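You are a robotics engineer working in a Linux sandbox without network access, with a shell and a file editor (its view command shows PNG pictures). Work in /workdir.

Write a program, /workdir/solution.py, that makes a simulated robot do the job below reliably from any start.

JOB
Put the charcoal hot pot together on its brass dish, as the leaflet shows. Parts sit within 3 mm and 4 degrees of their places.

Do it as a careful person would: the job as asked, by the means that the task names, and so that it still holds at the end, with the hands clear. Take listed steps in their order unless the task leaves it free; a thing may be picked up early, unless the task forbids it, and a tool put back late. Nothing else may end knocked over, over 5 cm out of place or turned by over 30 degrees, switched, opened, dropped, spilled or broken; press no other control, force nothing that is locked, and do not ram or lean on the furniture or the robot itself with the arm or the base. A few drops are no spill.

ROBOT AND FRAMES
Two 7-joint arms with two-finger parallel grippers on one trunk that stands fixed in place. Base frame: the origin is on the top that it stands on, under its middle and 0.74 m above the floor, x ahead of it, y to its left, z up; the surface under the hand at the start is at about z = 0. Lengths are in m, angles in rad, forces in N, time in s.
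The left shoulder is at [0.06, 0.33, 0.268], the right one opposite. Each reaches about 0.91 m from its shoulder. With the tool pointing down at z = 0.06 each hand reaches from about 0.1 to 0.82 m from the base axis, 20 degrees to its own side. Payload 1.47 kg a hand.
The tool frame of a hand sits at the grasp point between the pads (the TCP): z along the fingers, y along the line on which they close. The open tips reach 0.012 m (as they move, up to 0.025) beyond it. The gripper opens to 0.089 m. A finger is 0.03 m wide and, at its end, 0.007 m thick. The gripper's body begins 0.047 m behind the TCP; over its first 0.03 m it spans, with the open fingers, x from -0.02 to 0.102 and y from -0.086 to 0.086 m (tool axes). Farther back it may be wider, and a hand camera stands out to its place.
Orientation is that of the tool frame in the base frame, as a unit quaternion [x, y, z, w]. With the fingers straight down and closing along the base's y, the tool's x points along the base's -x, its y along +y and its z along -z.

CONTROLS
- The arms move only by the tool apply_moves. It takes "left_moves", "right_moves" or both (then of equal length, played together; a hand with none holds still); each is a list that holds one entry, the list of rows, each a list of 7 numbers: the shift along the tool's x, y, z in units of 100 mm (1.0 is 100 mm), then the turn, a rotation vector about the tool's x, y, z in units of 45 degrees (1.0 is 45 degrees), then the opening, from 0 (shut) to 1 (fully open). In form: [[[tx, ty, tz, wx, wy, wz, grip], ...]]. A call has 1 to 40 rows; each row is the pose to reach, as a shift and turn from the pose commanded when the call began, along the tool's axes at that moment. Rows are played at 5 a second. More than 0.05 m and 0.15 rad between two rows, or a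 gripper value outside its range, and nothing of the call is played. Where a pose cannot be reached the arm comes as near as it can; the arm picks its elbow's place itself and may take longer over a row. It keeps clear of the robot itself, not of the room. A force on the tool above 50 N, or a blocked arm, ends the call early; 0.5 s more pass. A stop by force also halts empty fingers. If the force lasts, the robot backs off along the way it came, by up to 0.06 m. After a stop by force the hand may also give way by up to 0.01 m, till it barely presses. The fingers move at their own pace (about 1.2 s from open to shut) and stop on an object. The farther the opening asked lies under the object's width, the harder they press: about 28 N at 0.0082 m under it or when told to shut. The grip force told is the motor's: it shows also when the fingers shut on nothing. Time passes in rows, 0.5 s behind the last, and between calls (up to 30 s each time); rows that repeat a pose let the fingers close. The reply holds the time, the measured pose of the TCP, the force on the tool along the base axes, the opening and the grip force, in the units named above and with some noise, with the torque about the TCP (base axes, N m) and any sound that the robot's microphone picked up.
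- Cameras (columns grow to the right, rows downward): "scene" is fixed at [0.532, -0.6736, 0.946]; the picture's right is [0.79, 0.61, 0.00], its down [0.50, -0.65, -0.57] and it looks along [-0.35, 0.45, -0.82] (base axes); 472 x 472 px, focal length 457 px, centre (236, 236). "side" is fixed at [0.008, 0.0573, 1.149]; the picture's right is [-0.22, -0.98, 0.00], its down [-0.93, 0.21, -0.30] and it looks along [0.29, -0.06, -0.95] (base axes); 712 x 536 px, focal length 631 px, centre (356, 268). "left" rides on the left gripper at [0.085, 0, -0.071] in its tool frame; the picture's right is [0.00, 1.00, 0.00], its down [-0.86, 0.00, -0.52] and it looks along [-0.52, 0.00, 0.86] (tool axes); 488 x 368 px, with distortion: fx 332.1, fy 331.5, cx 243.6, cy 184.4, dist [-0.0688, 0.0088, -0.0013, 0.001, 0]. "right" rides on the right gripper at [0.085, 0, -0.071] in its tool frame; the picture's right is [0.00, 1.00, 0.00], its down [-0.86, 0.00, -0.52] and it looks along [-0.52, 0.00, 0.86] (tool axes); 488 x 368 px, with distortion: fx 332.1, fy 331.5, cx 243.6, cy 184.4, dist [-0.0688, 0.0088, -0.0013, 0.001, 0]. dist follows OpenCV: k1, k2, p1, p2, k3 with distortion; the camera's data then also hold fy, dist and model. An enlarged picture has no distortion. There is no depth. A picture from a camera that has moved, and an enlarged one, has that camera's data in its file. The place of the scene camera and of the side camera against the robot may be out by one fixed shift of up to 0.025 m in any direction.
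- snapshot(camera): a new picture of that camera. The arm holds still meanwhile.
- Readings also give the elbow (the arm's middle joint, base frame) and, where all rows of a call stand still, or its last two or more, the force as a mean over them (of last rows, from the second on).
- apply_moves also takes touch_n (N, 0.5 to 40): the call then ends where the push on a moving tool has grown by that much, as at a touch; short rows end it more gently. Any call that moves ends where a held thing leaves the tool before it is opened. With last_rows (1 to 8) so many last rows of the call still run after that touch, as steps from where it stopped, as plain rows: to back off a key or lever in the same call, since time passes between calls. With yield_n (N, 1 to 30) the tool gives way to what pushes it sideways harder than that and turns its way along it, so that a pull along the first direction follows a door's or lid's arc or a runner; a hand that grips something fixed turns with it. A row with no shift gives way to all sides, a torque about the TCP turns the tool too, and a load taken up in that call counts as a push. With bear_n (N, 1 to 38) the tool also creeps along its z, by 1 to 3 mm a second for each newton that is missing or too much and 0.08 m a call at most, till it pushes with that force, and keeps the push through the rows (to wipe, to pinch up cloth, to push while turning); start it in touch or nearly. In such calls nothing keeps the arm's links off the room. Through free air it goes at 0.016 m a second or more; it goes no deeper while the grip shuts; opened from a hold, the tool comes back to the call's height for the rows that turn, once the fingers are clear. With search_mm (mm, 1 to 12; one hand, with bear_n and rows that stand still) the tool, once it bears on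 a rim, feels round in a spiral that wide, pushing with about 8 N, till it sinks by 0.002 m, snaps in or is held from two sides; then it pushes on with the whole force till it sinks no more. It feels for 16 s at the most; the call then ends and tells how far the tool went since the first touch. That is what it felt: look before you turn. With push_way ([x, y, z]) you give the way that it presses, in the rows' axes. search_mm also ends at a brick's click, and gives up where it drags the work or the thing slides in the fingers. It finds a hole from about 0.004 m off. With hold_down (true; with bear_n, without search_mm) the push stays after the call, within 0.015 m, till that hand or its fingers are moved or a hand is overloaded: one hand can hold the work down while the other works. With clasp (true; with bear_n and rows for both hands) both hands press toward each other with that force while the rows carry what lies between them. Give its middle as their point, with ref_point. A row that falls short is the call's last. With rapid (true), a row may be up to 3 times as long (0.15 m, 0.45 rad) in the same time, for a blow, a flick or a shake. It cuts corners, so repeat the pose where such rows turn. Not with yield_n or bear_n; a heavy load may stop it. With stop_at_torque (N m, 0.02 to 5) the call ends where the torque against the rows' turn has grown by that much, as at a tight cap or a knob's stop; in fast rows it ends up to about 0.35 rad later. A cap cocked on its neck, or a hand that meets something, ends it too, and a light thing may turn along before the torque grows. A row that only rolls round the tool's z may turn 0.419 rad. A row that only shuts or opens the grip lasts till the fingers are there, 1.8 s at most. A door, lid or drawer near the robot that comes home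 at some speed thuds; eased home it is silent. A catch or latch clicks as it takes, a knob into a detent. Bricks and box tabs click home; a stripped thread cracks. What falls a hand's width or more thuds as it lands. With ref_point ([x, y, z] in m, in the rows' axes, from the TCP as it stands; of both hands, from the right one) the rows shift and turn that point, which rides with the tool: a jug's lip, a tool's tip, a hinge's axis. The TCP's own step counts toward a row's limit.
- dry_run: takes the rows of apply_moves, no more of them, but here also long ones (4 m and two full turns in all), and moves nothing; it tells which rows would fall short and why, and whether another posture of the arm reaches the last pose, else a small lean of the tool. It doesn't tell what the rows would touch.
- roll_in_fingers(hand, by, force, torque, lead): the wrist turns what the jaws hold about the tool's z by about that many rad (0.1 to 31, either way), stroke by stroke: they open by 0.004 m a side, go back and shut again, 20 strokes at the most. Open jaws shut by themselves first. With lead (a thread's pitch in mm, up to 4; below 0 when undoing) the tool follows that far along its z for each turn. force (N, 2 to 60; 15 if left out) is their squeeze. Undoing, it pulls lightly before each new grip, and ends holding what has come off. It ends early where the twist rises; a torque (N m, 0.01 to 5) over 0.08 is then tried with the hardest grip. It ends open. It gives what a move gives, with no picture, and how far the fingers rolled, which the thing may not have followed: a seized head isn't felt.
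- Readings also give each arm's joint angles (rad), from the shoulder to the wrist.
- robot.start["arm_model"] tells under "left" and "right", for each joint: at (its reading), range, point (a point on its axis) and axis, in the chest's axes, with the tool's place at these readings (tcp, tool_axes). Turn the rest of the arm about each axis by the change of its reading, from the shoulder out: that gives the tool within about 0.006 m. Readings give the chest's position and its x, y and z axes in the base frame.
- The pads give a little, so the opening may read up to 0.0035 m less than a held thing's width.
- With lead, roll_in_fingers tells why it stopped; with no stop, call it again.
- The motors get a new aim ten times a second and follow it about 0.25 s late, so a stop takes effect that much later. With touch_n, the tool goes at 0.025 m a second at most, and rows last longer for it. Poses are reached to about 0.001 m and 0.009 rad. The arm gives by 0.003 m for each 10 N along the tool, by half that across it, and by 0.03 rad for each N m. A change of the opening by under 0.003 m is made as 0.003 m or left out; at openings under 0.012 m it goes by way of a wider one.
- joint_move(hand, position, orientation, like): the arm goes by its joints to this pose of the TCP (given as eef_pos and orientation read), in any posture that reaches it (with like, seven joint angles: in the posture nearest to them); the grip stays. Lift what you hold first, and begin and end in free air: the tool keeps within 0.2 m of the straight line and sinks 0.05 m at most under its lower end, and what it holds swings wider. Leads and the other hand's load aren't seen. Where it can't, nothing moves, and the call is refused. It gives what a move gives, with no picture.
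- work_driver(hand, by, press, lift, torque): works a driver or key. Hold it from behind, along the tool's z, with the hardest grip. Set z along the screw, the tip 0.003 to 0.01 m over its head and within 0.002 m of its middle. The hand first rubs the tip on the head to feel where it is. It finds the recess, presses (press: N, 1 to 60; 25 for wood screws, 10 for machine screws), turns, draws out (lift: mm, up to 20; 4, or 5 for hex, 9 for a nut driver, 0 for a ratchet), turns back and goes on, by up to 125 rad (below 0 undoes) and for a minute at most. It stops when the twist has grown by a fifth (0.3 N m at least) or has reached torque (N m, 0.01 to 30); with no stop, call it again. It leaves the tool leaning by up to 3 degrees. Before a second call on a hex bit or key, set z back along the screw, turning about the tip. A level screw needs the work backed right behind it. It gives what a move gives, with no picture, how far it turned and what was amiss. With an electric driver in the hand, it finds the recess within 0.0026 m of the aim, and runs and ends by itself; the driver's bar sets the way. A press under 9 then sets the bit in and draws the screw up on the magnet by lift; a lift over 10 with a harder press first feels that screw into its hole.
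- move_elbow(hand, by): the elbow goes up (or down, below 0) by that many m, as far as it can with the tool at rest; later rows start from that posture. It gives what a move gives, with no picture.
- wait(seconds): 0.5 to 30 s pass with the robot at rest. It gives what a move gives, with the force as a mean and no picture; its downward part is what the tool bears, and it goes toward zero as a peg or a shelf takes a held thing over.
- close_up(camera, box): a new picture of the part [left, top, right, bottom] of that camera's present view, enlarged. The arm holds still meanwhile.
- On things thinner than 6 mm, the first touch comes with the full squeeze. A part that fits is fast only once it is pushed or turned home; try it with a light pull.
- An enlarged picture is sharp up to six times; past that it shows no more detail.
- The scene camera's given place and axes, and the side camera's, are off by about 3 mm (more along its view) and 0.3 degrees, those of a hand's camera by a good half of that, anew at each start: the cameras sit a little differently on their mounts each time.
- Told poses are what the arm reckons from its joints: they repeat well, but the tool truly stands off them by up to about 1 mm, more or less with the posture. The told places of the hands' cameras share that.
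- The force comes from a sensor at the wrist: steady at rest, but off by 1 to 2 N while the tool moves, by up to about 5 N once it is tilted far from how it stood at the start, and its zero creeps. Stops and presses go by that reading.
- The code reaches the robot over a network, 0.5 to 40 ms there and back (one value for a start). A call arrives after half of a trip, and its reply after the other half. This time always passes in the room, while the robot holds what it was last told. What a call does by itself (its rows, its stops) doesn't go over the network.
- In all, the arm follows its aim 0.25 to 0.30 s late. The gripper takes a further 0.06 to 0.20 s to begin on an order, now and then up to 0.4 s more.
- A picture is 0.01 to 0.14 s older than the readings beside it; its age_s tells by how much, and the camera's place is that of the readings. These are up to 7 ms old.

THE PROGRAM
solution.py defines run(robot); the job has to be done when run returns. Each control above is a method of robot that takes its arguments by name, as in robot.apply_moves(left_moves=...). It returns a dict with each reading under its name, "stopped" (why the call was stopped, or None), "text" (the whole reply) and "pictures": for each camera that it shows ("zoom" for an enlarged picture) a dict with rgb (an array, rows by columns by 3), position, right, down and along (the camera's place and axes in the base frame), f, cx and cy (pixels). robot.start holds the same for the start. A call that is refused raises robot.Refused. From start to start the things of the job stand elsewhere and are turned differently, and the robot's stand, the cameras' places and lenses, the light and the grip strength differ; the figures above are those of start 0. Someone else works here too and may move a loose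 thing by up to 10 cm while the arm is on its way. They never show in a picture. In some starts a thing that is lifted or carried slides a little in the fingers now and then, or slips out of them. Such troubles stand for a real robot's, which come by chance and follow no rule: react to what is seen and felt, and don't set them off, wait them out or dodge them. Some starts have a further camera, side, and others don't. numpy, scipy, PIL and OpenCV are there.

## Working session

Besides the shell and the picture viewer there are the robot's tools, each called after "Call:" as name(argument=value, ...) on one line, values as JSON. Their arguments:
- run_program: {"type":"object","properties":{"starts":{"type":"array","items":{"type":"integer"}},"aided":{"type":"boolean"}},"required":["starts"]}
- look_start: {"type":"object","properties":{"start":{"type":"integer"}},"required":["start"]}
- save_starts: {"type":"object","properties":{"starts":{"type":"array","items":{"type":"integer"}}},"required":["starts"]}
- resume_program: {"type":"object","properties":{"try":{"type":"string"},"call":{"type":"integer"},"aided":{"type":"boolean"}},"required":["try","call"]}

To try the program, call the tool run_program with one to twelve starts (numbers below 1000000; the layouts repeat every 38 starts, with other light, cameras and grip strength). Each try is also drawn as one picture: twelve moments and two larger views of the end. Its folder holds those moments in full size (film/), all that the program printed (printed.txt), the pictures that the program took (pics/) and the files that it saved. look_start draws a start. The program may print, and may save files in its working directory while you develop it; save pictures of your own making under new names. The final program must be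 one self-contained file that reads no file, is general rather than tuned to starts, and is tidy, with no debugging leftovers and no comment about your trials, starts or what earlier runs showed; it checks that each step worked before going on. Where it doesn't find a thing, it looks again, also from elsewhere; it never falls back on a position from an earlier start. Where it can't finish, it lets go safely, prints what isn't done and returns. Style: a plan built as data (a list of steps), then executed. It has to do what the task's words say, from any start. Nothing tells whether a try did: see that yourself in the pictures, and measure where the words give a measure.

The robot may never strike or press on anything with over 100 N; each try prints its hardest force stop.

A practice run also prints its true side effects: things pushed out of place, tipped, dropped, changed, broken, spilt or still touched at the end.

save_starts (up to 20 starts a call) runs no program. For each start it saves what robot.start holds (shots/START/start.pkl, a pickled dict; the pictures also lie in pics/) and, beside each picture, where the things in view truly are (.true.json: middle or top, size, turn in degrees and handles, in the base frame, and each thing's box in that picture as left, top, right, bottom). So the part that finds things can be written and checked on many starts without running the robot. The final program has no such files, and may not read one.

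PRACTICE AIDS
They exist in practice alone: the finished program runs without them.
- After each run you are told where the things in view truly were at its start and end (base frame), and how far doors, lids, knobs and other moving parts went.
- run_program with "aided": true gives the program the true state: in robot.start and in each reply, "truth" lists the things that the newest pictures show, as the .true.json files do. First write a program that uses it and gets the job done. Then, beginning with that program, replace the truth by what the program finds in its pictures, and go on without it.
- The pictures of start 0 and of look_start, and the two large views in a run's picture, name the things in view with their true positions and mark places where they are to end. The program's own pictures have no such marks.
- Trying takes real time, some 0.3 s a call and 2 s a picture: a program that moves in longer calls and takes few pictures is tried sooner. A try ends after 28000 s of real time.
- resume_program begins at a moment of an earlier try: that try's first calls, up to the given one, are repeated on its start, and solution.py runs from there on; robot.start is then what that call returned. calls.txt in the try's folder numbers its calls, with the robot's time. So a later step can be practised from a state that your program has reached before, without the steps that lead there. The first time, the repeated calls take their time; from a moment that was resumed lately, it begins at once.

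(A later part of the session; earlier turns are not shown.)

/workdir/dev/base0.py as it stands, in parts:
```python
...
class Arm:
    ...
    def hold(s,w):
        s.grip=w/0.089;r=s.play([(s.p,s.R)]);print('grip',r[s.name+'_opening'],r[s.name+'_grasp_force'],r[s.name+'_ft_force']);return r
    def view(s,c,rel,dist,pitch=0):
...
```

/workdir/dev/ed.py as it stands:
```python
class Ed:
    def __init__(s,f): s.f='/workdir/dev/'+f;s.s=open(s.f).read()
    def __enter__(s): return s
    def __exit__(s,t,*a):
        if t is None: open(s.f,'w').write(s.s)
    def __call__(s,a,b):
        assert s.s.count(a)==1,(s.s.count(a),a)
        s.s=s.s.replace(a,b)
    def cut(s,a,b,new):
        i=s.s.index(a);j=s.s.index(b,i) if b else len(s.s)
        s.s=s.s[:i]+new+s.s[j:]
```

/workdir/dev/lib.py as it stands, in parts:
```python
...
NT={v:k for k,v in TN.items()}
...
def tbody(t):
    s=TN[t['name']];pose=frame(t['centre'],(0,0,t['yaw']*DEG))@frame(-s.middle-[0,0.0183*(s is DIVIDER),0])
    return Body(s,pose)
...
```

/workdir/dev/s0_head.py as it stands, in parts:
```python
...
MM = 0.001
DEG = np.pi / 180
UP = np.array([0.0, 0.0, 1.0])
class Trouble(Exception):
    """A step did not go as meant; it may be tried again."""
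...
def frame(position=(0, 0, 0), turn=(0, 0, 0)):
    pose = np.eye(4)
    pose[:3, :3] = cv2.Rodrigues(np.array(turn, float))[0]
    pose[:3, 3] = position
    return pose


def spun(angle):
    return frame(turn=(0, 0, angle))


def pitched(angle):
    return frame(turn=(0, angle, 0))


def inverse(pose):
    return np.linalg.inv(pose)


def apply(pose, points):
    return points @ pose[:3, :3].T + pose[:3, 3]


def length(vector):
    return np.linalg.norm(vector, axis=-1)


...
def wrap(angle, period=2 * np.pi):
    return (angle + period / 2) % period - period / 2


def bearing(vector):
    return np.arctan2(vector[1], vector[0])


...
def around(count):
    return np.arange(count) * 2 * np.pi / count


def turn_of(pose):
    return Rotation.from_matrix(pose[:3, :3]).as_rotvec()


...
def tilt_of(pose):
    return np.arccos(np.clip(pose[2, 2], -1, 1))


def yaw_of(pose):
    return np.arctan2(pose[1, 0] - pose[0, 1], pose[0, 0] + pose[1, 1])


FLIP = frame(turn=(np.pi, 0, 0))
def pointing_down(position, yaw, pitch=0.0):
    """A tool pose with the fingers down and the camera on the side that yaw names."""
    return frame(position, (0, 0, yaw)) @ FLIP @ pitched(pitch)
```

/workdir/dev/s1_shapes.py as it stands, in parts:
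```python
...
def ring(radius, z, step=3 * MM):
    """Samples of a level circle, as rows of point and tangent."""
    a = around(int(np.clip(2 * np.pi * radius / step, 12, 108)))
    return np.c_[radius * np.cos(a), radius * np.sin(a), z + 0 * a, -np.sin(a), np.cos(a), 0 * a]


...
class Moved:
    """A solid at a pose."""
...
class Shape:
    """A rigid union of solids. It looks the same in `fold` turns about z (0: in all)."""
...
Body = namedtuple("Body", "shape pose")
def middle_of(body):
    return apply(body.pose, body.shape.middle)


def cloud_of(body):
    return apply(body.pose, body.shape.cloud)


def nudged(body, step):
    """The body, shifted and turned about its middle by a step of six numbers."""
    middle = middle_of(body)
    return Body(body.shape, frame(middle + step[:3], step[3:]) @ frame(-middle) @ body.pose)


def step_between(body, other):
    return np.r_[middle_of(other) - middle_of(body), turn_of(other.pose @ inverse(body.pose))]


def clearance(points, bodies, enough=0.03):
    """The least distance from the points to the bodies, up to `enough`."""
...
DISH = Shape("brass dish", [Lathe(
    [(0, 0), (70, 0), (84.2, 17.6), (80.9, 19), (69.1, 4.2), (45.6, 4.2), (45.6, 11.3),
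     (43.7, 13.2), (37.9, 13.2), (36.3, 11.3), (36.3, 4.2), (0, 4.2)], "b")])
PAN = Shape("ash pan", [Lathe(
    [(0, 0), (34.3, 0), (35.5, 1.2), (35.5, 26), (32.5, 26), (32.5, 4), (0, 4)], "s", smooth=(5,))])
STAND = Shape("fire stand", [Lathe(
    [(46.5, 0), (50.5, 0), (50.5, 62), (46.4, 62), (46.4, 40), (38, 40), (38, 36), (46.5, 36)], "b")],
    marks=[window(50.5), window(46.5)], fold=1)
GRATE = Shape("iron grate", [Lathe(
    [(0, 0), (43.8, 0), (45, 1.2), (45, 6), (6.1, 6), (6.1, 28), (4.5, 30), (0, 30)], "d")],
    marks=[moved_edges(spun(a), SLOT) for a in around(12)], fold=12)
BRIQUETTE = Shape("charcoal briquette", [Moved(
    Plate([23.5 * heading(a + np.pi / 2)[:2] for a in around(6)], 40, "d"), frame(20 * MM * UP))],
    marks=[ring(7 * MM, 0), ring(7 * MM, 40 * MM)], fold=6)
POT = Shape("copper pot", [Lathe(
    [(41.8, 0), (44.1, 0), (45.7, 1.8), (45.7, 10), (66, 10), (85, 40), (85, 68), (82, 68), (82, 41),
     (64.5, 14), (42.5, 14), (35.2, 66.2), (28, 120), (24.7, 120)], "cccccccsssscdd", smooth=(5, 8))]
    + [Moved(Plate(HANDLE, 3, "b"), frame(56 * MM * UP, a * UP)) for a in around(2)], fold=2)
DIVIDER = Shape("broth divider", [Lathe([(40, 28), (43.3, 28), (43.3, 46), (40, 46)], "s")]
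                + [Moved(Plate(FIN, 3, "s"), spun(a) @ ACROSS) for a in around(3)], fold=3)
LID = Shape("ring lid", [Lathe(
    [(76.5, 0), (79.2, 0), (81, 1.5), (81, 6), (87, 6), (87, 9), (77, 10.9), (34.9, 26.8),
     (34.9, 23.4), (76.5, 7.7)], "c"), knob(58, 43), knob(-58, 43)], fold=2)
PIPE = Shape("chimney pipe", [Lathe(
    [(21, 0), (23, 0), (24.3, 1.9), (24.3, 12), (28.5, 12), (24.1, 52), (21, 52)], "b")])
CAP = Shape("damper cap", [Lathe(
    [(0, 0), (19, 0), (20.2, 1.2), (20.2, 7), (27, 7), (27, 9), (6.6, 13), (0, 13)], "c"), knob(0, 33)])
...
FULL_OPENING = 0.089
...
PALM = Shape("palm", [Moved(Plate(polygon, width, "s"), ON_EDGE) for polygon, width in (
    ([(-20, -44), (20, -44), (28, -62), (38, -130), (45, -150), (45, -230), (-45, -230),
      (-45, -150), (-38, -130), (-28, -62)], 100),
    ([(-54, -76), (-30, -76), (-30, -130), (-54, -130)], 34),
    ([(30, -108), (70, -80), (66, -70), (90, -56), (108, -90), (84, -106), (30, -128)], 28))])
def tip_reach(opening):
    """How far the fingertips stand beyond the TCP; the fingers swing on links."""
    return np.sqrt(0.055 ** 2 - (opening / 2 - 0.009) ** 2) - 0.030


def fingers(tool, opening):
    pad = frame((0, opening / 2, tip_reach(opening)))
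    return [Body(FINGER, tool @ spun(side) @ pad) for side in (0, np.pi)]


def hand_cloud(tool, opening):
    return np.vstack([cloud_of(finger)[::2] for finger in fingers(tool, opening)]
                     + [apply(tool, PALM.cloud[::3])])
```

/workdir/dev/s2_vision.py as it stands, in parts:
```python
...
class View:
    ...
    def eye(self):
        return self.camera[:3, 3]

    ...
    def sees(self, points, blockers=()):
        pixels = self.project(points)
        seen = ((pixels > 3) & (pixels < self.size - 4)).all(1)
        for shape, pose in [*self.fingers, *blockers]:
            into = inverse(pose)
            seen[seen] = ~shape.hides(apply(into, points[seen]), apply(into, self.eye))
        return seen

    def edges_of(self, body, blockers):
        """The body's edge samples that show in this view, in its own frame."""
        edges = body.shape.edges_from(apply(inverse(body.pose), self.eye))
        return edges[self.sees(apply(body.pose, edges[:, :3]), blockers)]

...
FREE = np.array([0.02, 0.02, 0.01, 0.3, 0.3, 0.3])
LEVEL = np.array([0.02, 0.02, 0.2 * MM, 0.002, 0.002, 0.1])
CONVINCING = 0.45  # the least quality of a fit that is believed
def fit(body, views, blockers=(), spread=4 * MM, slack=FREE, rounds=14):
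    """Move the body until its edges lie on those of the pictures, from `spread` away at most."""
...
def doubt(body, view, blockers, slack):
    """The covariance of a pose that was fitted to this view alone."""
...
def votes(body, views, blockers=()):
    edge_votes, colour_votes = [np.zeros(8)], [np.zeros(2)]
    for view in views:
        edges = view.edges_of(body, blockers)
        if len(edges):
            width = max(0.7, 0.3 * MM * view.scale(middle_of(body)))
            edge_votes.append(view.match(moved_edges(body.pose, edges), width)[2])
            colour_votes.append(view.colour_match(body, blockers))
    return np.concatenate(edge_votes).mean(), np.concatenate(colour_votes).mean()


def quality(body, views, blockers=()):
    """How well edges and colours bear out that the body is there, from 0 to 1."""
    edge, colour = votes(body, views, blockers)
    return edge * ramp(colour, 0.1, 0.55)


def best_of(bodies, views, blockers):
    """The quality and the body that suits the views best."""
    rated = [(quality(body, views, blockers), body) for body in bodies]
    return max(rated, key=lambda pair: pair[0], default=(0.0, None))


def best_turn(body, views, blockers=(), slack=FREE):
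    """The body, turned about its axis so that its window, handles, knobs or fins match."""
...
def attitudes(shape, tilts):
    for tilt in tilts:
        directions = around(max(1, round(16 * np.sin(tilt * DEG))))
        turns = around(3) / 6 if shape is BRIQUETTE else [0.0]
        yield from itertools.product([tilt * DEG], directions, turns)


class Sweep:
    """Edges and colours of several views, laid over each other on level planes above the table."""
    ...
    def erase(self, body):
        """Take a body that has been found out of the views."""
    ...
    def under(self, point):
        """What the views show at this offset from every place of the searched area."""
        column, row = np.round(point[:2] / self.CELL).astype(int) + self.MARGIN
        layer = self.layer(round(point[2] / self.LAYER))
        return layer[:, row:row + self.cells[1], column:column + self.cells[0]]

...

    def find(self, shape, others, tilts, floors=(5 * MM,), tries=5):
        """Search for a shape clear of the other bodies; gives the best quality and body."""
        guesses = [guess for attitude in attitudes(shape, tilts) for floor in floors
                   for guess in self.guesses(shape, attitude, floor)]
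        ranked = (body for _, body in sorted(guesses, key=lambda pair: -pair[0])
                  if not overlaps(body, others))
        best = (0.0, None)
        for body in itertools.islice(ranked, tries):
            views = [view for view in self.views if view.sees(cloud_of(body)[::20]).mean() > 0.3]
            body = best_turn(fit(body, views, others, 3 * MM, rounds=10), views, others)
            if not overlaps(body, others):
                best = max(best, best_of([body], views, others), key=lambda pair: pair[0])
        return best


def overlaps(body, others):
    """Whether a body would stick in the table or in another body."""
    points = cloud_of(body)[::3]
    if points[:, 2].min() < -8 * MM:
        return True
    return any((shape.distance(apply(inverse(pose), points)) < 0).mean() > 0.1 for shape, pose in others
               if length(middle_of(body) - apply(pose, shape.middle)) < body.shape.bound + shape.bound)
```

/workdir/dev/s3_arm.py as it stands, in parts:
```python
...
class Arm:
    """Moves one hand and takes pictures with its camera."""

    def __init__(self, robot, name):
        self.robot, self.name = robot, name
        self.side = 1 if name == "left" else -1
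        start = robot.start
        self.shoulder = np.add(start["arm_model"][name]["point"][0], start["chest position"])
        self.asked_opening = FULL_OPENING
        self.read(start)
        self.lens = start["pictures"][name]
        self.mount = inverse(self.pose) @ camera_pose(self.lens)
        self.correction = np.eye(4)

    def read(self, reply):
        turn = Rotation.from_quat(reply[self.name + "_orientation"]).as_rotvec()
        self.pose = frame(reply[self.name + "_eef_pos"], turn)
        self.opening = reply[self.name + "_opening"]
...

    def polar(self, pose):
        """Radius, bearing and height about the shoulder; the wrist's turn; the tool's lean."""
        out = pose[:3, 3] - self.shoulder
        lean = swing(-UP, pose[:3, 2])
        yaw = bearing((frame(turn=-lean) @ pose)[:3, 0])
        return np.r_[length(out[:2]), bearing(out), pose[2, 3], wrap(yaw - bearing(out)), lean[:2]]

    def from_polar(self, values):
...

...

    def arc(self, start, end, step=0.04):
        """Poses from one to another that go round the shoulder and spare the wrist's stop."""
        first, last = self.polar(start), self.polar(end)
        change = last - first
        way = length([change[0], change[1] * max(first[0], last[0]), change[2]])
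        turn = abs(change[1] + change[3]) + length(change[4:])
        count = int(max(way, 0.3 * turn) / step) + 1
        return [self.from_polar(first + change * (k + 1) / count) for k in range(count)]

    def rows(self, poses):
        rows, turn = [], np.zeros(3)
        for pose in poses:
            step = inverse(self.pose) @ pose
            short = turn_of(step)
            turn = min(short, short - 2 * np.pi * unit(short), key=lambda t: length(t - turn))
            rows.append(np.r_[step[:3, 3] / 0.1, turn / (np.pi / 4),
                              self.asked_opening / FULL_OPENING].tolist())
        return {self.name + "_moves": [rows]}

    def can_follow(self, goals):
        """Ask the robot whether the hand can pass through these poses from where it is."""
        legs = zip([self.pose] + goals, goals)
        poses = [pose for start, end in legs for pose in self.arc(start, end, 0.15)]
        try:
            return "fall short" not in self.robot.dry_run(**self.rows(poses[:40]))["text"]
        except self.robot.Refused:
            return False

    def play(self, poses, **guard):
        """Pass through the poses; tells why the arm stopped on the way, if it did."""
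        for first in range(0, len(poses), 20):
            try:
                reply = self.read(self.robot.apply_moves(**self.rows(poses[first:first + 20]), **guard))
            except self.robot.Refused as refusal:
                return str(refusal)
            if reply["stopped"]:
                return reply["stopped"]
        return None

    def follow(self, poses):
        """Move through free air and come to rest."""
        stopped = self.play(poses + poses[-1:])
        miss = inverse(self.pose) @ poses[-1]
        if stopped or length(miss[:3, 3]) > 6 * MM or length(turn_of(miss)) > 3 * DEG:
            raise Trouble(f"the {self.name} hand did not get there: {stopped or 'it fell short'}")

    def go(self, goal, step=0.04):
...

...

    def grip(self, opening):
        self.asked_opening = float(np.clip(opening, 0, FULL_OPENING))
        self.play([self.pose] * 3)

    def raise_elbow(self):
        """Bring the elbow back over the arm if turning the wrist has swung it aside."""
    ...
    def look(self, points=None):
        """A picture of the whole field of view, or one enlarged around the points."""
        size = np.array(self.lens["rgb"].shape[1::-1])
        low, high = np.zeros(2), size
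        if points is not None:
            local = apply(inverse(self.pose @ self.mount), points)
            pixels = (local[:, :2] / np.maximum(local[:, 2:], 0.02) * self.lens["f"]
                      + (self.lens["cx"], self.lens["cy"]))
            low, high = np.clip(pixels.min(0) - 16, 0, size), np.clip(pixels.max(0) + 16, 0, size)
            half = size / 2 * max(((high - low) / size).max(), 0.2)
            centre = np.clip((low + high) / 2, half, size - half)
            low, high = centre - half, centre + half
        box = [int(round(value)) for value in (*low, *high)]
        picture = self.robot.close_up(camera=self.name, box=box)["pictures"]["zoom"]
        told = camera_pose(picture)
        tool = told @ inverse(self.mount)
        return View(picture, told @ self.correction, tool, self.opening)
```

```bash
cd /workdir/dev; python - <<'E'
from ed import Ed
with Ed('s0_head.py') as e:
    e('''def inverse(pose):''','''def lifted(pose, rise):
    return frame(rise * UP) @ pose


def inverse(pose):''')
with Ed('s2_vision.py') as e:
    e("LEVEL = np.array([0.02, 0.02, 0.2 * MM, 0.002, 0.002, 0.1])","LEVEL = np.array([0.02, 0.02, 0.003, 0.001, 0.001, 0.05])")
    e("[np.zeros(8)], [np.zeros(2)]","[np.zeros(15)], [np.zeros(1)]")
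    e.cut('    def find(self, shape','def overlaps','''    def find(self, shape, others, tilts, floors=(5 * MM,), tries=4):
        """Search for a shape clear of the other bodies; gives qualities and bodies, best first."""
        guesses = [guess for attitude in attitudes(shape, tilts) for floor in floors
                   for guess in self.guesses(shape, attitude, floor)]
        found = []
        for body in itertools.islice((b for _, b in ranked(guesses) if not overlaps(b, others)), tries):
            views = [view for view in self.views if view.sees(cloud_of(body)[::20]).mean() > 0.3]
            body = best_turn(fit(body, views, others, 3 * MM, rounds=10), views, others)
            if not overlaps(body, others):
                found.append((quality(body, views, others), body))
        return ranked(found)


''')
    e('''def best_of(bodies, views, blockers):
    """The quality and the body that suits the views best."""
    rated = [(quality(body, views, blockers), body) for body in bodies]
    return max(rated, key=lambda pair: pair[0], default=(0.0, None))
''','''def ranked(rated):
    return sorted(rated, key=lambda entry: -entry[0])


def best_of(bodies, views, blockers):
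    """The quality and the body that suits the views best."""
    return ranked((quality(body, views, blockers), body) for body in bodies)[0]
''')
with Ed('s3_arm.py') as e:
    e.s=e.s.replace('0.266','self.WRIST')
    e('''    """Moves one hand and takes pictures with its camera."""
''','''    """Moves one hand and takes pictures with its camera."""
    WRIST = 0.247  # from the TCP back to the wrist
''')
    e('''        self.correction = np.eye(4)
''','''        self.camera_error = np.zeros(3)
        self.held = None  # a body in the tool's frame
''')
    e("told @ self.correction","told @ frame(self.camera_error)")
    e('''    def polar(self''','''    def load(self):
        return Body(self.held.shape, self.pose @ self.held.pose)

    def note_load(self, body):
        self.held = Body(body.shape, inverse(self.pose) @ body.pose)

    def polar(self''')
    e.cut('    def arc(self','    def rows(self','''    def way(self, start, end, step=0.04):
        """Poses along a straight line, bent round the arm's foot, that spare the wrist's stop."""
        first, last = self.polar(start), self.polar(end)
        values = np.linspace(first, last, 50)
        out = np.linspace(start[:2, 3], end[:2, 3], 50) - self.shoulder[:2]
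        values[:, 0] = np.maximum(length(out), min(first[0], last[0], 0.26))
        values[:, 1] = bearing(out.T)
        radius, angle, z, turn, *lean = np.diff(values, axis=0).T
        strides = np.maximum(length(np.c_[radius, angle * values[1:, 0], z]),
                             0.3 * (np.abs(angle + turn) + np.hypot(*lean)))
        gone = np.r_[0, np.cumsum(strides + 1e-9)]
        marks = np.linspace(0, gone[-1], int(gone[-1] / step) + 2)[1:]
        return [self.from_polar([np.interp(mark, gone, column) for column in values.T]) for mark in marks]

    def route(self, goals, step=0.04):
        """The way through several poses, with a short halt at each."""
        return [pose for start, end in zip([self.pose] + goals, goals)
                for pose in self.way(start, end, step) + [end]]

    def viewpoint(self, target, azimuth, slant, distance, aside=0.0):
        """An easy pose from which the camera looks down at a target, at about that slant."""
        options = []
        for change, ahead in itertools.product(np.arange(-0.6, 0.7, 0.1), (-0.12, 0, 0.12)):
            pose = pointing_down(target, azimuth, 0.42 + ahead - slant - change)
            sight = apply(pitched(-0.42 - ahead), distance * UP) + (0, aside, 0)
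            pose = pose @ frame(-sight - self.mount[:3, 3])
            options.append((-self.strain(pose) - abs(change) - 0.5 * abs(ahead), pose))
        return ranked(options)[0][1]

''')
    e.cut('        legs = zip(','        try:','''        poses = [pose for start, end in zip([self.pose] + goals, goals)
                 for pose in self.way(start, end, 0.15)]
''')
    e.cut('    def follow(self','    def grip(self','''    def go(self, *goals, step=0.04):
        """Move through free air and come to rest."""
        stopped = self.play(self.route(list(goals), step))
        miss = inverse(self.pose) @ goals[-1]
        if stopped or length(miss[:3, 3]) > 6 * MM or length(turn_of(miss)) > 3 * DEG:
            raise Trouble(f"the {self.name} hand did not get there: {stopped or 'it fell short'}")

    def feel(self, goal, force, step):
        """Move slowly toward a pose; tells whether the hand met something."""
        return self.play(self.way(self.pose, goal, step), touch_n=force) is not None

''')
E
cat > s4_job.py <<'E'
# ---------------------------------------------------------------- how the parts are handled

class Grip:
    """Where the pads pinch a part (mm, in its frame), with the tips `depth` beyond that point."""

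    def __init__(self, point, closing, depth, width, opening):
        self.place = frame(np.array(point) * MM, (closing - 90) * DEG * UP)
        self.depth, self.width, self.opening = depth * MM, width * MM, opening * MM

    def options(self, fold):
        """Tool poses in the part's frame, each with how far it is from the plain upright one."""
        centred = length(self.place[:2, 3]) == 0
        for spin, side, pitch, shallow in itertools.product(
                around(fold if fold > 1 else 18), around(1 if centred else 2),
                np.arange(-60, 61, 15) * DEG, (0, 5 * MM)):
            back = frame((self.depth - shallow - tip_reach(self.width)) * UP)
            yield spun(spin) @ self.place @ pointing_down(0 * UP, side, pitch) @ back, abs(pitch) + 80 * shallow


# seat: the height of the part's foot over the table; halts: the heights over the seat at which
# it is lined up with its base (all mm); press: the force (N) that tells it has come to rest.
Part = namedtuple("Part", "shape base seat halts press grip")
PARTS = [
    Part(PAN, DISH, 4, (22,), 5, Grip((0, 0, 20), 0, 7, 71, 89)),
    Part(STAND, DISH, 4, (40, 18), 6, Grip((47.3, 0, 56), 0, 8, 6, 26)),
    Part(GRATE, STAND, 44, (32,), 5, Grip((0, 0, 20), 0, 9, 12, 36)),
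    Part(BRIQUETTE, STAND, 50, (34,), 5, Grip((0, 0, 30), 0, 10, 41, 64)),
    Part(POT, STAND, 56, (48, 20), 8, Grip((0, 0, 107), 0, 12, 61, 86)),
    Part(DIVIDER, POT, 70, (118, 42), 5, Grip((0, 62, 35), 0, 10, 3, 24)),
    Part(LID, POT, 118, (70, 16), 5, Grip((58, 0, 35), 0, 7, 17.5, 32)),
    Part(PIPE, POT, 164, (22,), 5, Grip((0, 0, 37), 0, 10, 52, 78)),
    Part(CAP, PIPE, 209, (17,), 5, Grip((0, 0, 25), 0, 8, 17.5, 40))]
SEATS = {DISH: 0.0, **{part.shape: part.seat * MM for part in PARTS}}
EASIEST_FIRST = (POT, LID, STAND, GRATE, CAP, BRIQUETTE, PIPE, PAN, DIVIDER)
UPRIGHT, TOPPLED = (0,), (22, 45, 68, 90, 115, 150, 180)  # tilts in degrees
UNSEEN = np.diag(np.array([1.5 * MM, 1.5 * MM, 0.7 * MM, 0.002, 0.002, 0.03]) ** 2)
BOARDS = 0.012  # the height of the boards that the parts lie on, and a little more
CEILING = 0.36  # the TCP stays under this, and so the wrist under a shelf
TRIES = 6


@lru_cache(maxsize=None)
def assembly(shapes):
    """The parts that have been put together, as one shape."""
    solids = [Moved(solid, frame(SEATS[shape] * UP)) for shape in shapes for solid in shape.solids]
    return Shape("hot pot", solids, fold=2 if POT in shapes else 0)


class Job:
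    """What the robot knows of the table, and the actions that PLAN is made of."""

    def __init__(self, robot):
        self.arms = [Arm(robot, "left"), Arm(robot, "right")]
        self.site = np.eye(4)  # the pose of the dish, turned as the leaflet's parts are
        self.built = []
        self.loose = {}
        self.tried = []  # grasps of the present part, so that another is chosen after a failure

    def seated(self, shape):
        return Body(shape, lifted(self.site, SEATS[shape]))

    def bodies(self, but=None):
        everything = [*map(self.seated, self.built), *self.loose.values()]
        return [body for body in everything if body.shape is not but]

    def arm_for(self, point):
        return self.arms[int(point[1] < self.site[1, 3])]

    def other(self, arm):
        return self.arms[int(arm is self.arms[0])]

    # ------------------------------------------------------------ getting about

    def travel(self, arm, goal):
        """Take a hand, and what it holds, just over everything in its way to a pose."""
        points, bodies = hand_cloud(np.eye(4), arm.opening), self.bodies()
        height, margin = max(arm.pose[2, 3], goal[2, 3]), 9 * MM
        if arm.held:
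            points = np.vstack([points, cloud_of(arm.held)])
        else:
            height, margin = max(height, 0.18), 25 * MM
        while True:
            corners = [lifted(pose, height - pose[2, 3]) for pose in (arm.pose, goal)]
            clouds = (apply(pose, points) for pose in arm.way(*corners, 0.02))
            if height > CEILING or all(cloud[:, 2].min() > BOARDS + 0.02
                                       and clearance(cloud, bodies) > margin for cloud in clouds):
                break
            height += 0.01
        arm.go(*(lifted(corner, 8 * MM) for corner in corners), goal, step=0.03 if arm.held else 0.04)
        if not arm.held:
            arm.raise_elbow()

    def stand_by(self, arm):
        """Take a hand to its own side, from where it watches the top of the hot pot."""
        top = max(SEATS[shape] + shape.height for shape in self.built)
        pose = arm.viewpoint(apply(self.site, 0.8 * top * UP), arm.side * 75 * DEG, 58 * DEG, 0.4)
        if length(pose[:3, 3] - arm.pose[:3, 3]) > 0.02 or pose[:3, 0] @ arm.pose[:3, 0] < 0.99:
            self.travel(arm, pose)

    # ------------------------------------------------------------ finding things

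    def scan(self, pitch):
        """Sweep both cameras over the table on either side of the site."""
        rows = {arm: [pointing_down((0.42, self.site[1, 3] + arm.side * y, 0.34), 0, pitch)
                      for y in (0.44, 0.27, 0.1)] for arm in self.arms}
        for arm, poses in rows.items():
            self.travel(arm, poses[0])
        views = []
        for arm, poses in rows.items():
            for pose in poses[::-1]:
                arm.go(pose)
                views.append(arm.look())
        return Sweep(views, (0.04, self.site[1, 3] - 0.62), (0.62, self.site[1, 3] + 0.62))

    def look_at(self, arm, point, distance, points=None, turn=0.0):
        """Two pictures of a place, taken side by side."""
        out = point - arm.shoulder
        slant = np.interp(length(out[:2]), (0.15, 0.45), (0.6, 0.2)) + 0.2 * abs(turn)
        views = []
        for aside in (-0.25 * distance, 0.25 * distance):
            self.travel(arm, arm.viewpoint(point, bearing(out) + turn, slant, distance, aside))
            views.append(arm.look(points))
        return views

    def look_round(self, arm, body):
        """Pictures of a body from three sides."""
        self.stand_by(self.other(arm))
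        middle, views = middle_of(body), []
        for turn in arm.side * np.array([-1.9, 0, 1.9]):
            self.travel(arm, arm.viewpoint(middle, bearing(middle - arm.shoulder) + turn, 0.6, 0.3))
            views.append(arm.look(cloud_of(body)))
        return views

    def inspect(self, guesses, others):
        """Look closely at a place; gives the one of the guesses that is borne out, if any."""
        middle = middle_of(guesses[0])
        arm = self.arm_for(middle)
        if self.built:
            self.stand_by(self.other(arm))
        views = self.look_at(arm, middle, 0.25 + 0.7 * guesses[0].shape.height,
                             middle + 1.2 * (cloud_of(guesses[0]) - middle))
        _, body = ranked(best_fit(guess, views, others) for guess in guesses)[0]
        score, body = best_of([body, best_turn(body, views, others)], views, others)
        return body if score >= CONVINCING else None

    def confirm(self, found, others):
        """Inspect the likeliest places of a search until one is borne out."""
        guesses = [body for score, body in ranked(found) if score > 0.25]
        for _ in range(3):
            here = [length(middle_of(body) - middle_of(guesses[0])) < 0.03 for body in guesses]
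            body = self.inspect(list(itertools.compress(guesses, here))[:4], others) if guesses else None
            if body:
                return body
            guesses = [body for body, near in zip(guesses, here) if not near]
        return None

    def sweeps(self, point):
        """Ever wider searches: about a point from two sides, then over the whole table twice."""
        if point is not None:
            arm, point = self.arm_for(point), point * (1, 1, 0.5)
            for turn in (0, arm.side * 1.2):
                self.stand_by(self.other(arm))
                yield Sweep(self.look_at(arm, point, 0.38, turn=turn), point[:2] - 0.18, point[:2] + 0.18)
        for pitch in (0.3, 0.0):
            yield self.scan(pitch)

    def locate(self, shape):
        """The pose of a loose part: where it was last seen, or else wherever it has got to."""
        last, others = self.loose.get(shape), self.bodies(but=shape)
        body = last and self.inspect([last], others)
        for count, sweep in enumerate(() if body else self.sweeps(last and middle_of(last))):
            on_table = count % 2 == 0
            for other in others if on_table else ():
                sweep.erase(other)
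            floors = (5 * MM,) if on_table else np.arange(5 * MM, SEATS[shape] + 0.04, 0.02)
            body = self.confirm(sweep.find(shape, others, UPRIGHT, floors)
                                + sweep.find(shape, others, TOPPLED, floors, tries=12), others)
            if body:
                break
        if not body:
            raise Trouble(f"the {shape.name} is nowhere to be seen")
        if shape is BRIQUETTE and body.pose[2, 2] < 0:
            body = nudged(body, np.r_[0, 0, 0, np.pi * body.pose[:3, 0]])
        self.loose[shape] = body
        return body

    def find_site(self):
        """Search for the dish, with whatever stands on it."""
        whole, others = assembly(tuple(self.built) or (DISH,)), list(self.loose.values())
        for sweep in self.sweeps(apply(self.site, whole.middle) if self.built else None):
            body = self.confirm(sweep.find(whole, [], UPRIGHT, (0.0,)), others)
            if body:
                turn = wrap(yaw_of(body.pose) - yaw_of(self.site), np.pi) if whole.fold else 0.0
                self.site = frame(body.pose[:3, 3] * (1, 1, 0), (yaw_of(self.site) + turn) * UP)
                self.built = self.built or [DISH]
                if STAND in self.built and not whole.fold:
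                    self.find_window()
                return
        raise Trouble("the brass dish is nowhere to be seen")

    def find_window(self):
        """Turn the site as the fire stand is turned: the leaflet lines the other parts up with it."""
        stand = self.seated(STAND)
        arm = min(self.arms, key=lambda arm: length(middle_of(stand) - arm.shoulder))
        stand = best_turn(stand, self.look_round(arm, stand), self.bodies(but=STAND), LEVEL)
        self.site = frame(self.site[:3, 3], yaw_of(stand.pose) * UP)

    def calibrate(self):
        """Find how far each camera sits off its told place: all its views must show one dish."""
        for arm in self.arms:
            views = self.look_round(arm, self.seated(DISH))
            scores, dishes = zip(*(best_fit(self.seated(DISH), [view]) for view in views))
            matrix = np.vstack([np.c_[-view.camera[:3, :3], np.eye(3, 2)] for view in views])
            places = np.concatenate([middle_of(dish) - DISH.middle for dish in dishes])
            solution = np.linalg.lstsq(matrix, places, rcond=None)[0]
            if min(scores) < CONVINCING or np.abs(matrix @ solution - places).max() > 3 * MM:
                self.find_site()
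                raise Trouble("the views of the dish do not agree")
            arm.camera_error += solution[:3]
            self.site[:2, 3] = solution[3:]

    def survey(self):
        """Note roughly where each loose part lies."""
        sweep = self.scan(0.3)
        sweep.erase(self.seated(DISH))
        for tilts, enough in ((UPRIGHT, 0.5), (UPRIGHT + TOPPLED[:4], 0.3)):
            for shape in EASIEST_FIRST:
                found = [] if shape in self.loose else sweep.find(shape, self.bodies(), tilts, tries=2 + len(tilts))
                if found and found[0][0] > enough:
                    self.loose[shape] = found[0][1]
                    sweep.erase(self.loose[shape])

    def watch(self, arm, base, points, blockers):
        """From the side, check that a fitted part is still there and bring the site up to date."""
        body = self.seated(base)
        view = arm.look(np.vstack([cloud_of(body), *points]))
        score, body = best_fit(body, [view], self.bodies(but=base) + blockers, LEVEL)
        if score < CONVINCING:
            return None
        self.site = frame(body.pose[:3, 3] * (1, 1, 0), yaw_of(body.pose if base is POT else self.site) * UP)
        return view

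    def relate(self, body, base, views, blockers):
        """Where a part is, measured in each view against its base so that camera errors cancel."""
        base, firmness, pull = self.seated(base), np.zeros((6, 6)), np.zeros(6)
        for view in views:
            others = self.bodies(but=body.shape) + blockers
            score, seen = best_fit(body, [view], others)
            if score < CONVINCING:
                continue
            step, spread = step_between(body, seen), doubt(seen, view, others, FREE)
            others = [seen if other.shape is base.shape else other for other in others]
            score, below = best_fit(base, [view], others, LEVEL)
            if score >= CONVINCING:
                step, spread = step - step_between(base, below), spread + doubt(below, view, others, LEVEL)
            else:
                spread = spread + UNSEEN
            firmness += inverse(spread)
            pull += inverse(spread) @ step
        if not firmness.any():
            raise Trouble(f"the {body.shape.name} is not where it should be")
        return nudged(body, np.linalg.solve(firmness, pull))

    # ------------------------------------------------------------ handling things

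    def crowding(self, tool, opening, bodies):
        """How tight a fit the hand is at a pose: 0 with room to spare, infinite in collision."""
        points = hand_cloud(tool, opening)
        room, height = clearance(points, bodies, 0.02), points[:, 2].min()
        if room < MM or height < 4 * MM:
            return np.inf
        behind_work = (points[:, 0] - 0.5 * points[:, 2]).max() - self.site[0, 3] - 0.1
        return (1 - room / 0.02) ** 2 + 100 * max(0, BOARDS - height) + 15 * max(0, behind_work)

    def choose_grasp(self, arm, part, body, goals):
        """The easiest way to take a part to one of its goal poses: the grasp and that goal."""
        grip, others, options = part.grip, self.bodies(but=part.shape), []
        for grasp, oddness in grip.options(part.shape.fold):
            tool = body.pose @ grasp
            lean = tilt_of(tool @ FLIP)
            cost = arm.strain(tool) + 0.8 * oddness + 0.6 * lean + 0.3 * sum(
                length(turn_of(inverse(tool) @ earlier)) < 0.5 for earlier in self.tried)
            if lean < 65 * DEG and cost < np.inf:
                options += [(cost + arm.strain(goal @ grasp), grasp, goal) for goal in goals]
        checked = []
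        for cost, grasp, goal in sorted(options, key=lambda option: option[0])[:1500]:
            if len(checked) >= 12 and cost > -ranked(checked)[11][0]:
                break
            if clearance(hand_cloud(body.pose @ grasp, grip.opening), [body], MM) > 0.3 * MM:
                cost += (self.crowding(body.pose @ grasp, grip.opening, others)
                         + self.crowding(goal @ grasp, grip.width + 7 * MM, others))
                checked += [(-cost, grasp, goal)] if cost < np.inf else []
        for _, grasp, goal in ranked(checked)[:12]:
            tool = body.pose @ grasp
            if arm.can_follow([tool @ frame(-0.05 * UP), tool, lifted(tool, 0.06),
                               lifted(goal @ grasp, 0.06), goal @ grasp]):
                return grasp, goal
            self.tried.append(tool)
        raise Trouble(f"the {arm.name} hand has no way to take the {part.shape.name}")

    def pick(self, part, goals):
        """Take a part up; gives the arm that holds it and the goal pose that suits its grasp."""
        body, grip = self.locate(part.shape), part.grip
        arm, others = self.arm_for(middle_of(body)), self.bodies(but=part.shape)
        self.stand_by(self.other(arm))
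        grasp, goal = self.choose_grasp(arm, part, body, goals)
        self.travel(arm, body.pose @ grasp @ frame(-0.05 * UP))
        score, body = best_fit(body, [arm.look(cloud_of(body))], others, LEVEL)
        if score < CONVINCING:
            raise Trouble(f"the {part.shape.name} has moved")
        self.tried.append(body.pose @ grasp)
        arm.grip(grip.opening)
        arm.feel(body.pose @ grasp, 6, 5 * MM)
        if length((inverse(arm.pose) @ body.pose @ grasp)[:3, 3]) > 5 * MM:
            raise Trouble(f"the fingers met something on their way to the {part.shape.name}")
        arm.grip(0)
        if abs(arm.opening - grip.width) > min(5 * MM, 0.7 * grip.width):
            raise Trouble(f"the fingers missed the {part.shape.name}")
        arm.note_load(body)
        del self.loose[part.shape]
        arm.go(lifted(arm.pose, 0.025), step=0.01)
        score, body = best_fit(arm.load(), [arm.look(cloud_of(arm.load()))], others)
        if score >= CONVINCING:
            arm.note_load(body)
        return arm, goal

    def line_up(self, arm, part, turn, height):
        """Bring the held part level and square over its seat."""
        for _ in range(4):
            body = arm.load()
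            hand = [Body(PALM, arm.pose), *fingers(arm.pose, arm.opening)]
            side = self.watch(self.other(arm), part.base, [cloud_of(body)], hand + [body])
            if not side:
                raise Trouble("the dish has moved")
            side.fingers += hand
            own = arm.look(np.vstack([cloud_of(body), cloud_of(self.seated(part.base))]))
            body = self.relate(body, part.base, [side, own], [])
            arm.note_load(body)
            goal = lifted(self.seated(part.shape).pose, height) @ spun(turn)
            arm.go(goal @ inverse(arm.held.pose), step=0.01)
            if length(cloud_of(body) - apply(goal, part.shape.cloud)).max() < 4 * MM:
                return
        raise Trouble(f"the {part.shape.name} does not keep still in the fingers")

    def insert(self, arm, part, turn):
        """Carry the held part over its seat and lower it until it rests there."""
        def over_seat(height):
            return lifted(self.seated(part.shape).pose, height) @ spun(turn) @ inverse(arm.held.pose)

        halts = np.array(part.halts) * MM
        self.travel(arm, over_seat(halts[0]))
        for halt, below in zip(halts, [*halts[1:], -4 * MM]):
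            for _ in range(4):
                self.line_up(arm, part, turn, halt)
                arm.feel(over_seat(below), part.press, 5 * MM if below > 0 else 2 * MM)
                if arm.pose[2, 3] - over_seat(max(below, 0))[2, 3] < 2.5 * MM:
                    break
                arm.go(over_seat(halt), step=0.01)
            else:
                raise Trouble(f"the {part.shape.name} does not go down")

    def let_go(self, arm):
        """Open the fingers a little, draw the hand up and open them fully."""
        if arm.held:
            self.loose[arm.held.shape], arm.held = arm.load(), None
        if arm.asked_opening == 0:
            arm.grip(max(arm.opening + 7 * MM, 14 * MM))
        arm.feel(lifted(arm.pose, 0.03), 8, 5 * MM)
        arm.go(lifted(arm.pose, 0.04))
        arm.grip(FULL_OPENING)

    def free_spot(self, arm, shape):
        """A bare, even place on the arm's side of the dish where a part can be stood."""
        middle = self.site[:3, 3] + (-0.04, 0.27 * arm.side, 0)
        self.stand_by(self.other(arm))
        sweep = Sweep(self.look_at(arm, middle, 0.38), middle[:2] - 0.12, middle[:2] + 0.12)
        disc = np.vstack([ring(r, 5 * MM)[:, :3] for r in np.arange(0.005, shape.radius + 0.02, 0.004)])
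        clutter = sum(np.hypot(*sweep.under(point)[:2]) for point in disc) / len(disc)
        spots = []
        for row, column in itertools.product(range(0, len(clutter), 3), repeat=2):
            spot = middle + (column * sweep.CELL - 0.12, row * sweep.CELL - 0.12, 0)
            room = min(length((middle_of(body) - spot)[:2]) - body.shape.radius - shape.radius
                       for body in self.bodies(but=shape) + [self.seated(POT)])
            strain = arm.strain(pointing_down(spot + 0.05 * UP, bearing(spot - arm.shoulder)))
            spots.append((20 * min(room, 0.06) - 10 * clutter[row, column] - strain, spot))
        return ranked(spots)[0][1]

    def set_down(self, arm, pose):
        """Stand the held part at a pose on the table or a board."""
        goal = pose @ inverse(arm.held.pose)
        self.travel(arm, lifted(goal, 0.03))
        arm.feel(lifted(goal, -0.015), 6, 3 * MM)
        self.let_go(arm)

    def check(self, part):
        """Look at a part that has been let go over its seat; tells whether it sits there."""
        body = self.loose[part.shape]
        arm = min(self.arms, key=lambda arm: length(arm.pose[:2, 3] - self.site[:2, 3]))
        points = np.vstack([cloud_of(body), cloud_of(self.seated(part.base))])
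        views = []
        for watcher in (arm, self.other(arm)):
            self.stand_by(watcher)
            views.append(self.watch(watcher, part.base, [points], [body]))
        body = self.relate(body, part.base, [view for view in views if view], [])
        self.loose[part.shape] = body
        error = inverse(self.seated(part.shape).pose) @ body.pose
        turn = wrap(yaw_of(error), 2 * np.pi / part.shape.fold) if part.shape.fold > 1 else 0.0
        return length(error[:3, 3]) < 2.5 * MM and max(tilt_of(error), abs(turn)) < 3 * DEG

    def make_room(self):
        """Stand parts further off if the pot would overhang them."""
        for part in PARTS[1:]:
            body = self.loose.get(part.shape)
            reach = 0.1 if SEATS[part.shape] > SEATS[POT] else 0.06
            if body and length(cloud_of(body)[:, :2] - self.site[:2, 3]).min() < reach:
                spot = self.free_spot(self.arm_for(middle_of(body)), part.shape)
                self.set_down(*self.pick(part, [frame(spot, turn * UP) for turn in around(12)]))

    def fit_part(self, part):
        """Fetch a part, put it on its seat and check that it sits there."""
        for arm in self.arms:
            self.stand_by(arm)
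        if not any(self.watch(arm, part.base, [], []) for arm in self.arms):
            self.find_site()
        turns = around(part.shape.fold if part.shape.fold > 1 else 12)
        arm, goal = self.pick(part, [self.seated(part.shape).pose @ spun(turn) for turn in turns])
        self.origin = lifted(arm.load().pose, -0.025)
        self.insert(arm, part, yaw_of(goal) - yaw_of(self.site))
        self.let_go(arm)
        if not self.check(part):
            raise Trouble(f"the {part.shape.name} does not sit in its place")
        del self.loose[part.shape]
        self.built.append(part.shape)

    def recover(self):
        """Put back what a hand still holds, and get both hands open and clear."""
        for arm in self.arms:
            if arm.held and arm.opening > MM:
                self.set_down(arm, self.origin)
            elif arm.asked_opening < FULL_OPENING:
                self.let_go(arm)


Step = namedtuple("Step", "title action arguments", defaults=[()])
PLAN = [Step("find the brass dish", Job.find_site),
        Step("calibrate the hand cameras", Job.calibrate),
        Step("find the parts", Job.survey),
        Step("make room round the dish", Job.make_room)]
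for _part in PARTS:
    PLAN.append(Step(f"fit the {_part.shape.name}", Job.fit_part, (_part,)))
    if _part.shape is STAND:
        PLAN.append(Step("find the fire stand's window", Job.find_window))


def carry_out(job, step):
    """Do one step, and again after trouble; tells whether it got done."""
    job.tried.clear()
    for _ in range(TRIES):
        try:
            step.action(job, *step.arguments)
            return True
        except Trouble as trouble:
            print(f"{step.title}: {trouble}")
        try:
            job.recover()
        except Trouble as trouble:
            print(f"while letting go: {trouble}")
    return False


def run(robot):
    job = Job(robot)
    for number, step in enumerate(PLAN):
        if not carry_out(job, step):
            print("Not done:", "; ".join(step.title for step in PLAN[number:]))
            return
    print("The hot pot is put together.")
E
cat > s9_debug.py <<'E'


# ---- development hooks (never in the final file)
import time as _t, pickle as _p, traceback as _tb, builtins as _b
_LOG=open('log.txt','w');_S=dict(t=0,n=0,t0=_t.time(),calls=0)
def _log(*a): _b.print(f"{_S['t']:6.1f} c{_S['calls']}",*a,file=_LOG,flush=True)
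def print(*a): _log('PRINT',*a);_b.print(*[str(x)[:160] for x in a])
def _ps(p): return f"{(p[:3,3]*1000).round(1)} tilt {tilt_of(p)/DEG:.1f} yaw {yaw_of(p)/DEG:.1f}"
def _st(s): return f"{(s[:3]*1000).round(1)} {(s[3:]/DEG).round(1)}"
def _wrap(cls,name,after=None,before=None):
    f=getattr(cls,name)
    def g(*a,**k):
        if before: before(*a,**k)
        r=f(*a,**k)
        if after: after(r,*a,**k)
        return r
    setattr(cls,name,g)
def _read(r,arm,reply): _S['t']=reply.get('time',0);_S['last']=reply
_wrap(Arm,'read',_read)
def _look(v,arm,points=None):
    _S['n']+=1;v.n=_S['n'];v.who=arm.name[0]
    _p.dump(dict(png=cv2.imencode('.png',v.rgb)[1],f=v.focal,c=v.centre+.5,pose=v.camera,tool=v.tool,opening=arm.opening),open(f'v{v.n:03d}.pkl','wb'))
_wrap(Arm,'look',_look)
_FITS=[]
_bf=best_fit
def best_fit(body,views,blockers=(),slack=FREE):
    t=_t.process_time();q,b=_bf(body,views,blockers,slack)
    e=votes(b,views,blockers)
    _log(f"   fit#{len(_FITS)}",body.shape.name,[v.who+str(v.n) for v in views],f"q {q:.2f} ({e[0]:.2f}/{e[1]:.2f}) n {sum(len(v.edges_of(b,blockers)) for v in views)} moved",_st(step_between(body,b)),f"{_t.process_time()-t:.1f}s")
    _FITS.append(dict(name=body.shape.name,guess=body.pose,pose=b.pose,q=q,views=[v.n for v in views],slack=slack,blockers=[(o.shape.name,o.pose) for o in [*blockers,*views[0].fingers[2:]]]))
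    return q,b
_wrap(Job,'relate',lambda r,job,body,base,*a:_log('  relate',body.shape.name,_ps(inverse(job.seated(body.shape).pose)@r.pose)))
_wrap(Job,'locate',lambda r,job,s:_log(' located',s.name,_ps(r.pose),(middle_of(r)*1000).round(1)))
_wrap(Job,'check',lambda r,job,p:_log(' CHECK',p.shape.name,r,'site',_ps(job.site)))
_wrap(Job,'choose_grasp',lambda r,job,arm,part,body,goals:_log(' grasp',arm.name,'pitch',round(tilt_of(r[0]@FLIP)/DEG),arm.polar(body.pose@r[0]).round(2),arm.polar(r[1]@r[0]).round(2)))
_wrap(Arm,'feel',lambda r,arm,goal,force,step:_log('  feel',r,'left',((goal[:3,3]-arm.pose[:3,3])*1000).round(1),'F',_S['last'][arm.name+'_ft_force'],str(_S['last']['stopped'])[:60]))
_wrap(Arm,'grip',lambda r,arm,o:_log('  grip',arm.name,round(o,4),arm.opening))
_wrap(Arm,'can_follow',lambda r,arm,o:r or _log('  cannot follow'))
_wrap(Sweep,'find',lambda r,sw,shape,*a,**k:_log('  sweep',shape.name,[(round(float(q),2),(middle_of(b)*1000).round().tolist(),round(tilt_of(b.pose)/DEG)) for q,b in r[:3]]))
_co=carry_out
def carry_out(job,step):
    _log('STEP',step.title);r=_co(job,step)
    if step.action.__name__=='calibrate': _log(' calib',[(a.camera_error*1000).round(2) for a in job.arms],_ps(job.site))
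    return r
class _R:
    def __init__(s,r): s.r=r
    def __getattr__(s,k):
        f=getattr(s.r,k)
        if k in('start','Refused'): return f
        def g(**a):
            _S['calls']+=1
            r=f(**a)
            if k=='dry_run' and 'fall short' in r['text']: _log('   dry',r['text'][:200])
            if k=='apply_moves' and (r['stopped'] and 'touch_n' not in a or r.get('sound')): _log('   STOP',r['stopped'],r.get('sound'))
            return r
        return g
_run=run
def run(robot):
    try: _run(_R(robot))
    except Exception: _log(_tb.format_exc());raise
    finally:
        _p.dump(_FITS,open('fits.pkl','wb'));_b.print(f"robot {_S['t']:.0f}s real {_t.time()-_S['t0']:.0f}s cpu {_t.process_time():.0f}s pics {_S['n']}")
E
cat > mk.sh <<'E'
cd /workdir/dev; cat s0_head.py s1_shapes.py s2_vision.py s3_arm.py s4_job.py $@ > ../solution.py; python -c "import ast;ast.parse(open('/workdir/solution.py').read())"; wc -l ../solution.py
E
cat > t1.py <<'E'
from lib import *
class R: start=pickle.load(open('../shots/0/start.pkl','rb'))
job=Job(R());job.site=frame((0.39,-0.05,0));job.built=[DISH]
for arm in job.arms:
    for az,sl,d in ((arm.side*75*DEG,58*DEG,.4),(0,.6,.3),(1.9,.6,.3)):
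        p=arm.viewpoint(job.site[:3,3],az,sl,d);cam=p@arm.mount
        l=apply(inverse(cam),job.site[:3,3]);print(p[:3,3].round(3),cam[:3,3].round(3),(l[:2]/l[2]*332).round(),arm.polar(p).round(2),arm.strain(p))
    w=arm.way(arm.pose,p);print(len(w),max(length((inverse(a)@b)[:3,3]) for a,b in zip(w,w[1:])),max(length(turn_of(inverse(a)@b)) for a,b in zip(w,w[1:])),np.abs(w[-1]-p).max())
V,T=pickle.load(open('../runs/008_start5/survey.pkl','rb'))
job.site=frame((*T['brass dish']['centre'][:2],0));job.loose={s:tbody(T[NT[s]]) for s in EASIEST_FIRST}
Arm.can_follow=lambda *a:True
for part in PARTS:
    b=job.loose[part.shape];arm=job.arm_for(middle_of(b));t=time.time()
    g,goal=job.choose_grasp(arm,part,b,[job.seated(part.shape).pose@spun(t) for t in around(part.shape.fold if part.shape.fold>1 else 12)])
    print(part.shape.name,round(time.time()-t,1),g[:3,3].round(3),round(tilt_of(g@FLIP)/DEG),arm.polar(b.pose@g).round(2),arm.polar(goal@g).round(2),clearance(hand_cloud(goal@g,part.grip.width+.007),job.bodies(part.shape)))
    del job.loose[part.shape];job.built.append(part.shape)
E
python t1.py; sh mk.sh s9_debug.py
```

```text
[0.45  0.172 0.201] [0.478 0.278 0.212] [  0. -41.] [ 0.42 -0.39  0.2   1.69 -0.57  0.15] 0.08470851684247754
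[ 0.464 -0.05   0.194] [ 0.559 -0.05   0.248] [  0. -41.] [ 0.55 -0.76  0.19  0.76 -0.    0.18] 0.03777862906012435
[0.366 0.02  0.194] [0.335 0.11  0.248] [  0. -41.] [ 0.44 -0.79  0.19  2.69 -0.17 -0.06] 1.1187554615983568
40 0.005964902726653876 0.12622553667687378 1.1102230246251565e-16
[ 0.449 -0.271  0.201] [ 0.478 -0.378  0.212] [ -0. -41.] [ 0.39  0.15  0.2  -1.46  0.57  0.15] 0.07297610157421015
[ 0.462 -0.05   0.194] [ 0.559 -0.05   0.248] [ -0. -41.] [ 0.49  0.61  0.19 -0.61 -0.    0.18] 0.030420027778194126
[0.366 0.019 0.194] [0.335 0.11  0.248] [ -0. -41.] [ 0.46  0.85  0.19  1.05 -0.17 -0.06] 0.05250130957641091
11 0.019977324729914512 0.11475418222311037 1.1102230246251565e-16
ash pan 0.9 [-0.003 -0.003  0.036] 15 [ 0.17 -0.89  0.04  0.07  0.19  0.18] [ 0.47 -0.79  0.04  0.09  0.17  0.2 ] 0.007000000216066837
fire stand 0.6 [-0.024 -0.041  0.073] 0 [ 0.21  0.1   0.08  1.55  0.   -0.  ] [ 0.45 -0.89  0.08 -0.15 -0.    0.  ] 0.02175000123679638
iron grate 0.2 [0.004 0.002 0.035] 15 [ 0.16  0.95  0.04  0.01 -0.21  0.15] [ 0.47  0.8   0.08  0.25 -0.23  0.13] 0.019023645669221878
charcoal briquette 0.1 [-0.     0.     0.044] 0 [ 0.3  -0.47  0.05 -0.3  -0.    0.  ] [ 0.46 -0.79  0.09  0.27 -0.    0.  ] 0.013332173228263855
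copper pot 0.0 [-0.     0.     0.116] 0 [ 0.4   0.22  0.13 -0.24 -0.    0.  ] [ 0.46 -0.79  0.17 -0.78  0.    0.  ] 0.03
broth divider 0.2 [-0.     0.062  0.049] 0 [ 0.23 -0.5   0.06  0.1  -0.    0.  ] [ 0.51  0.88  0.12  0.69 -0.   -0.  ] 0.0026976747903972864
ring lid 0.1 [0.058 0.    0.053] 0 [ 0.4  -0.17  0.06  0.5  -0.   -0.  ] [ 0.42  0.89  0.17  0.68 -0.   -0.  ] 0.0013484499650076032
chimney pipe 1.0 [0.    0.    0.049] 0 [ 0.44 -0.27  0.06 -0.6  -0.    0.  ] [ 0.46 -0.79  0.21  0.1  -0.    0.  ] 0.01654534973204136
damper cap 0.5 [-0.    -0.     0.042] 0 [ 0.42  0.33  0.05  0.38 -0.   -0.  ] [ 0.46  0.79  0.25 -0.1  -0.   -0.  ] 0.010000000707805157
1376 ../solution.py
```

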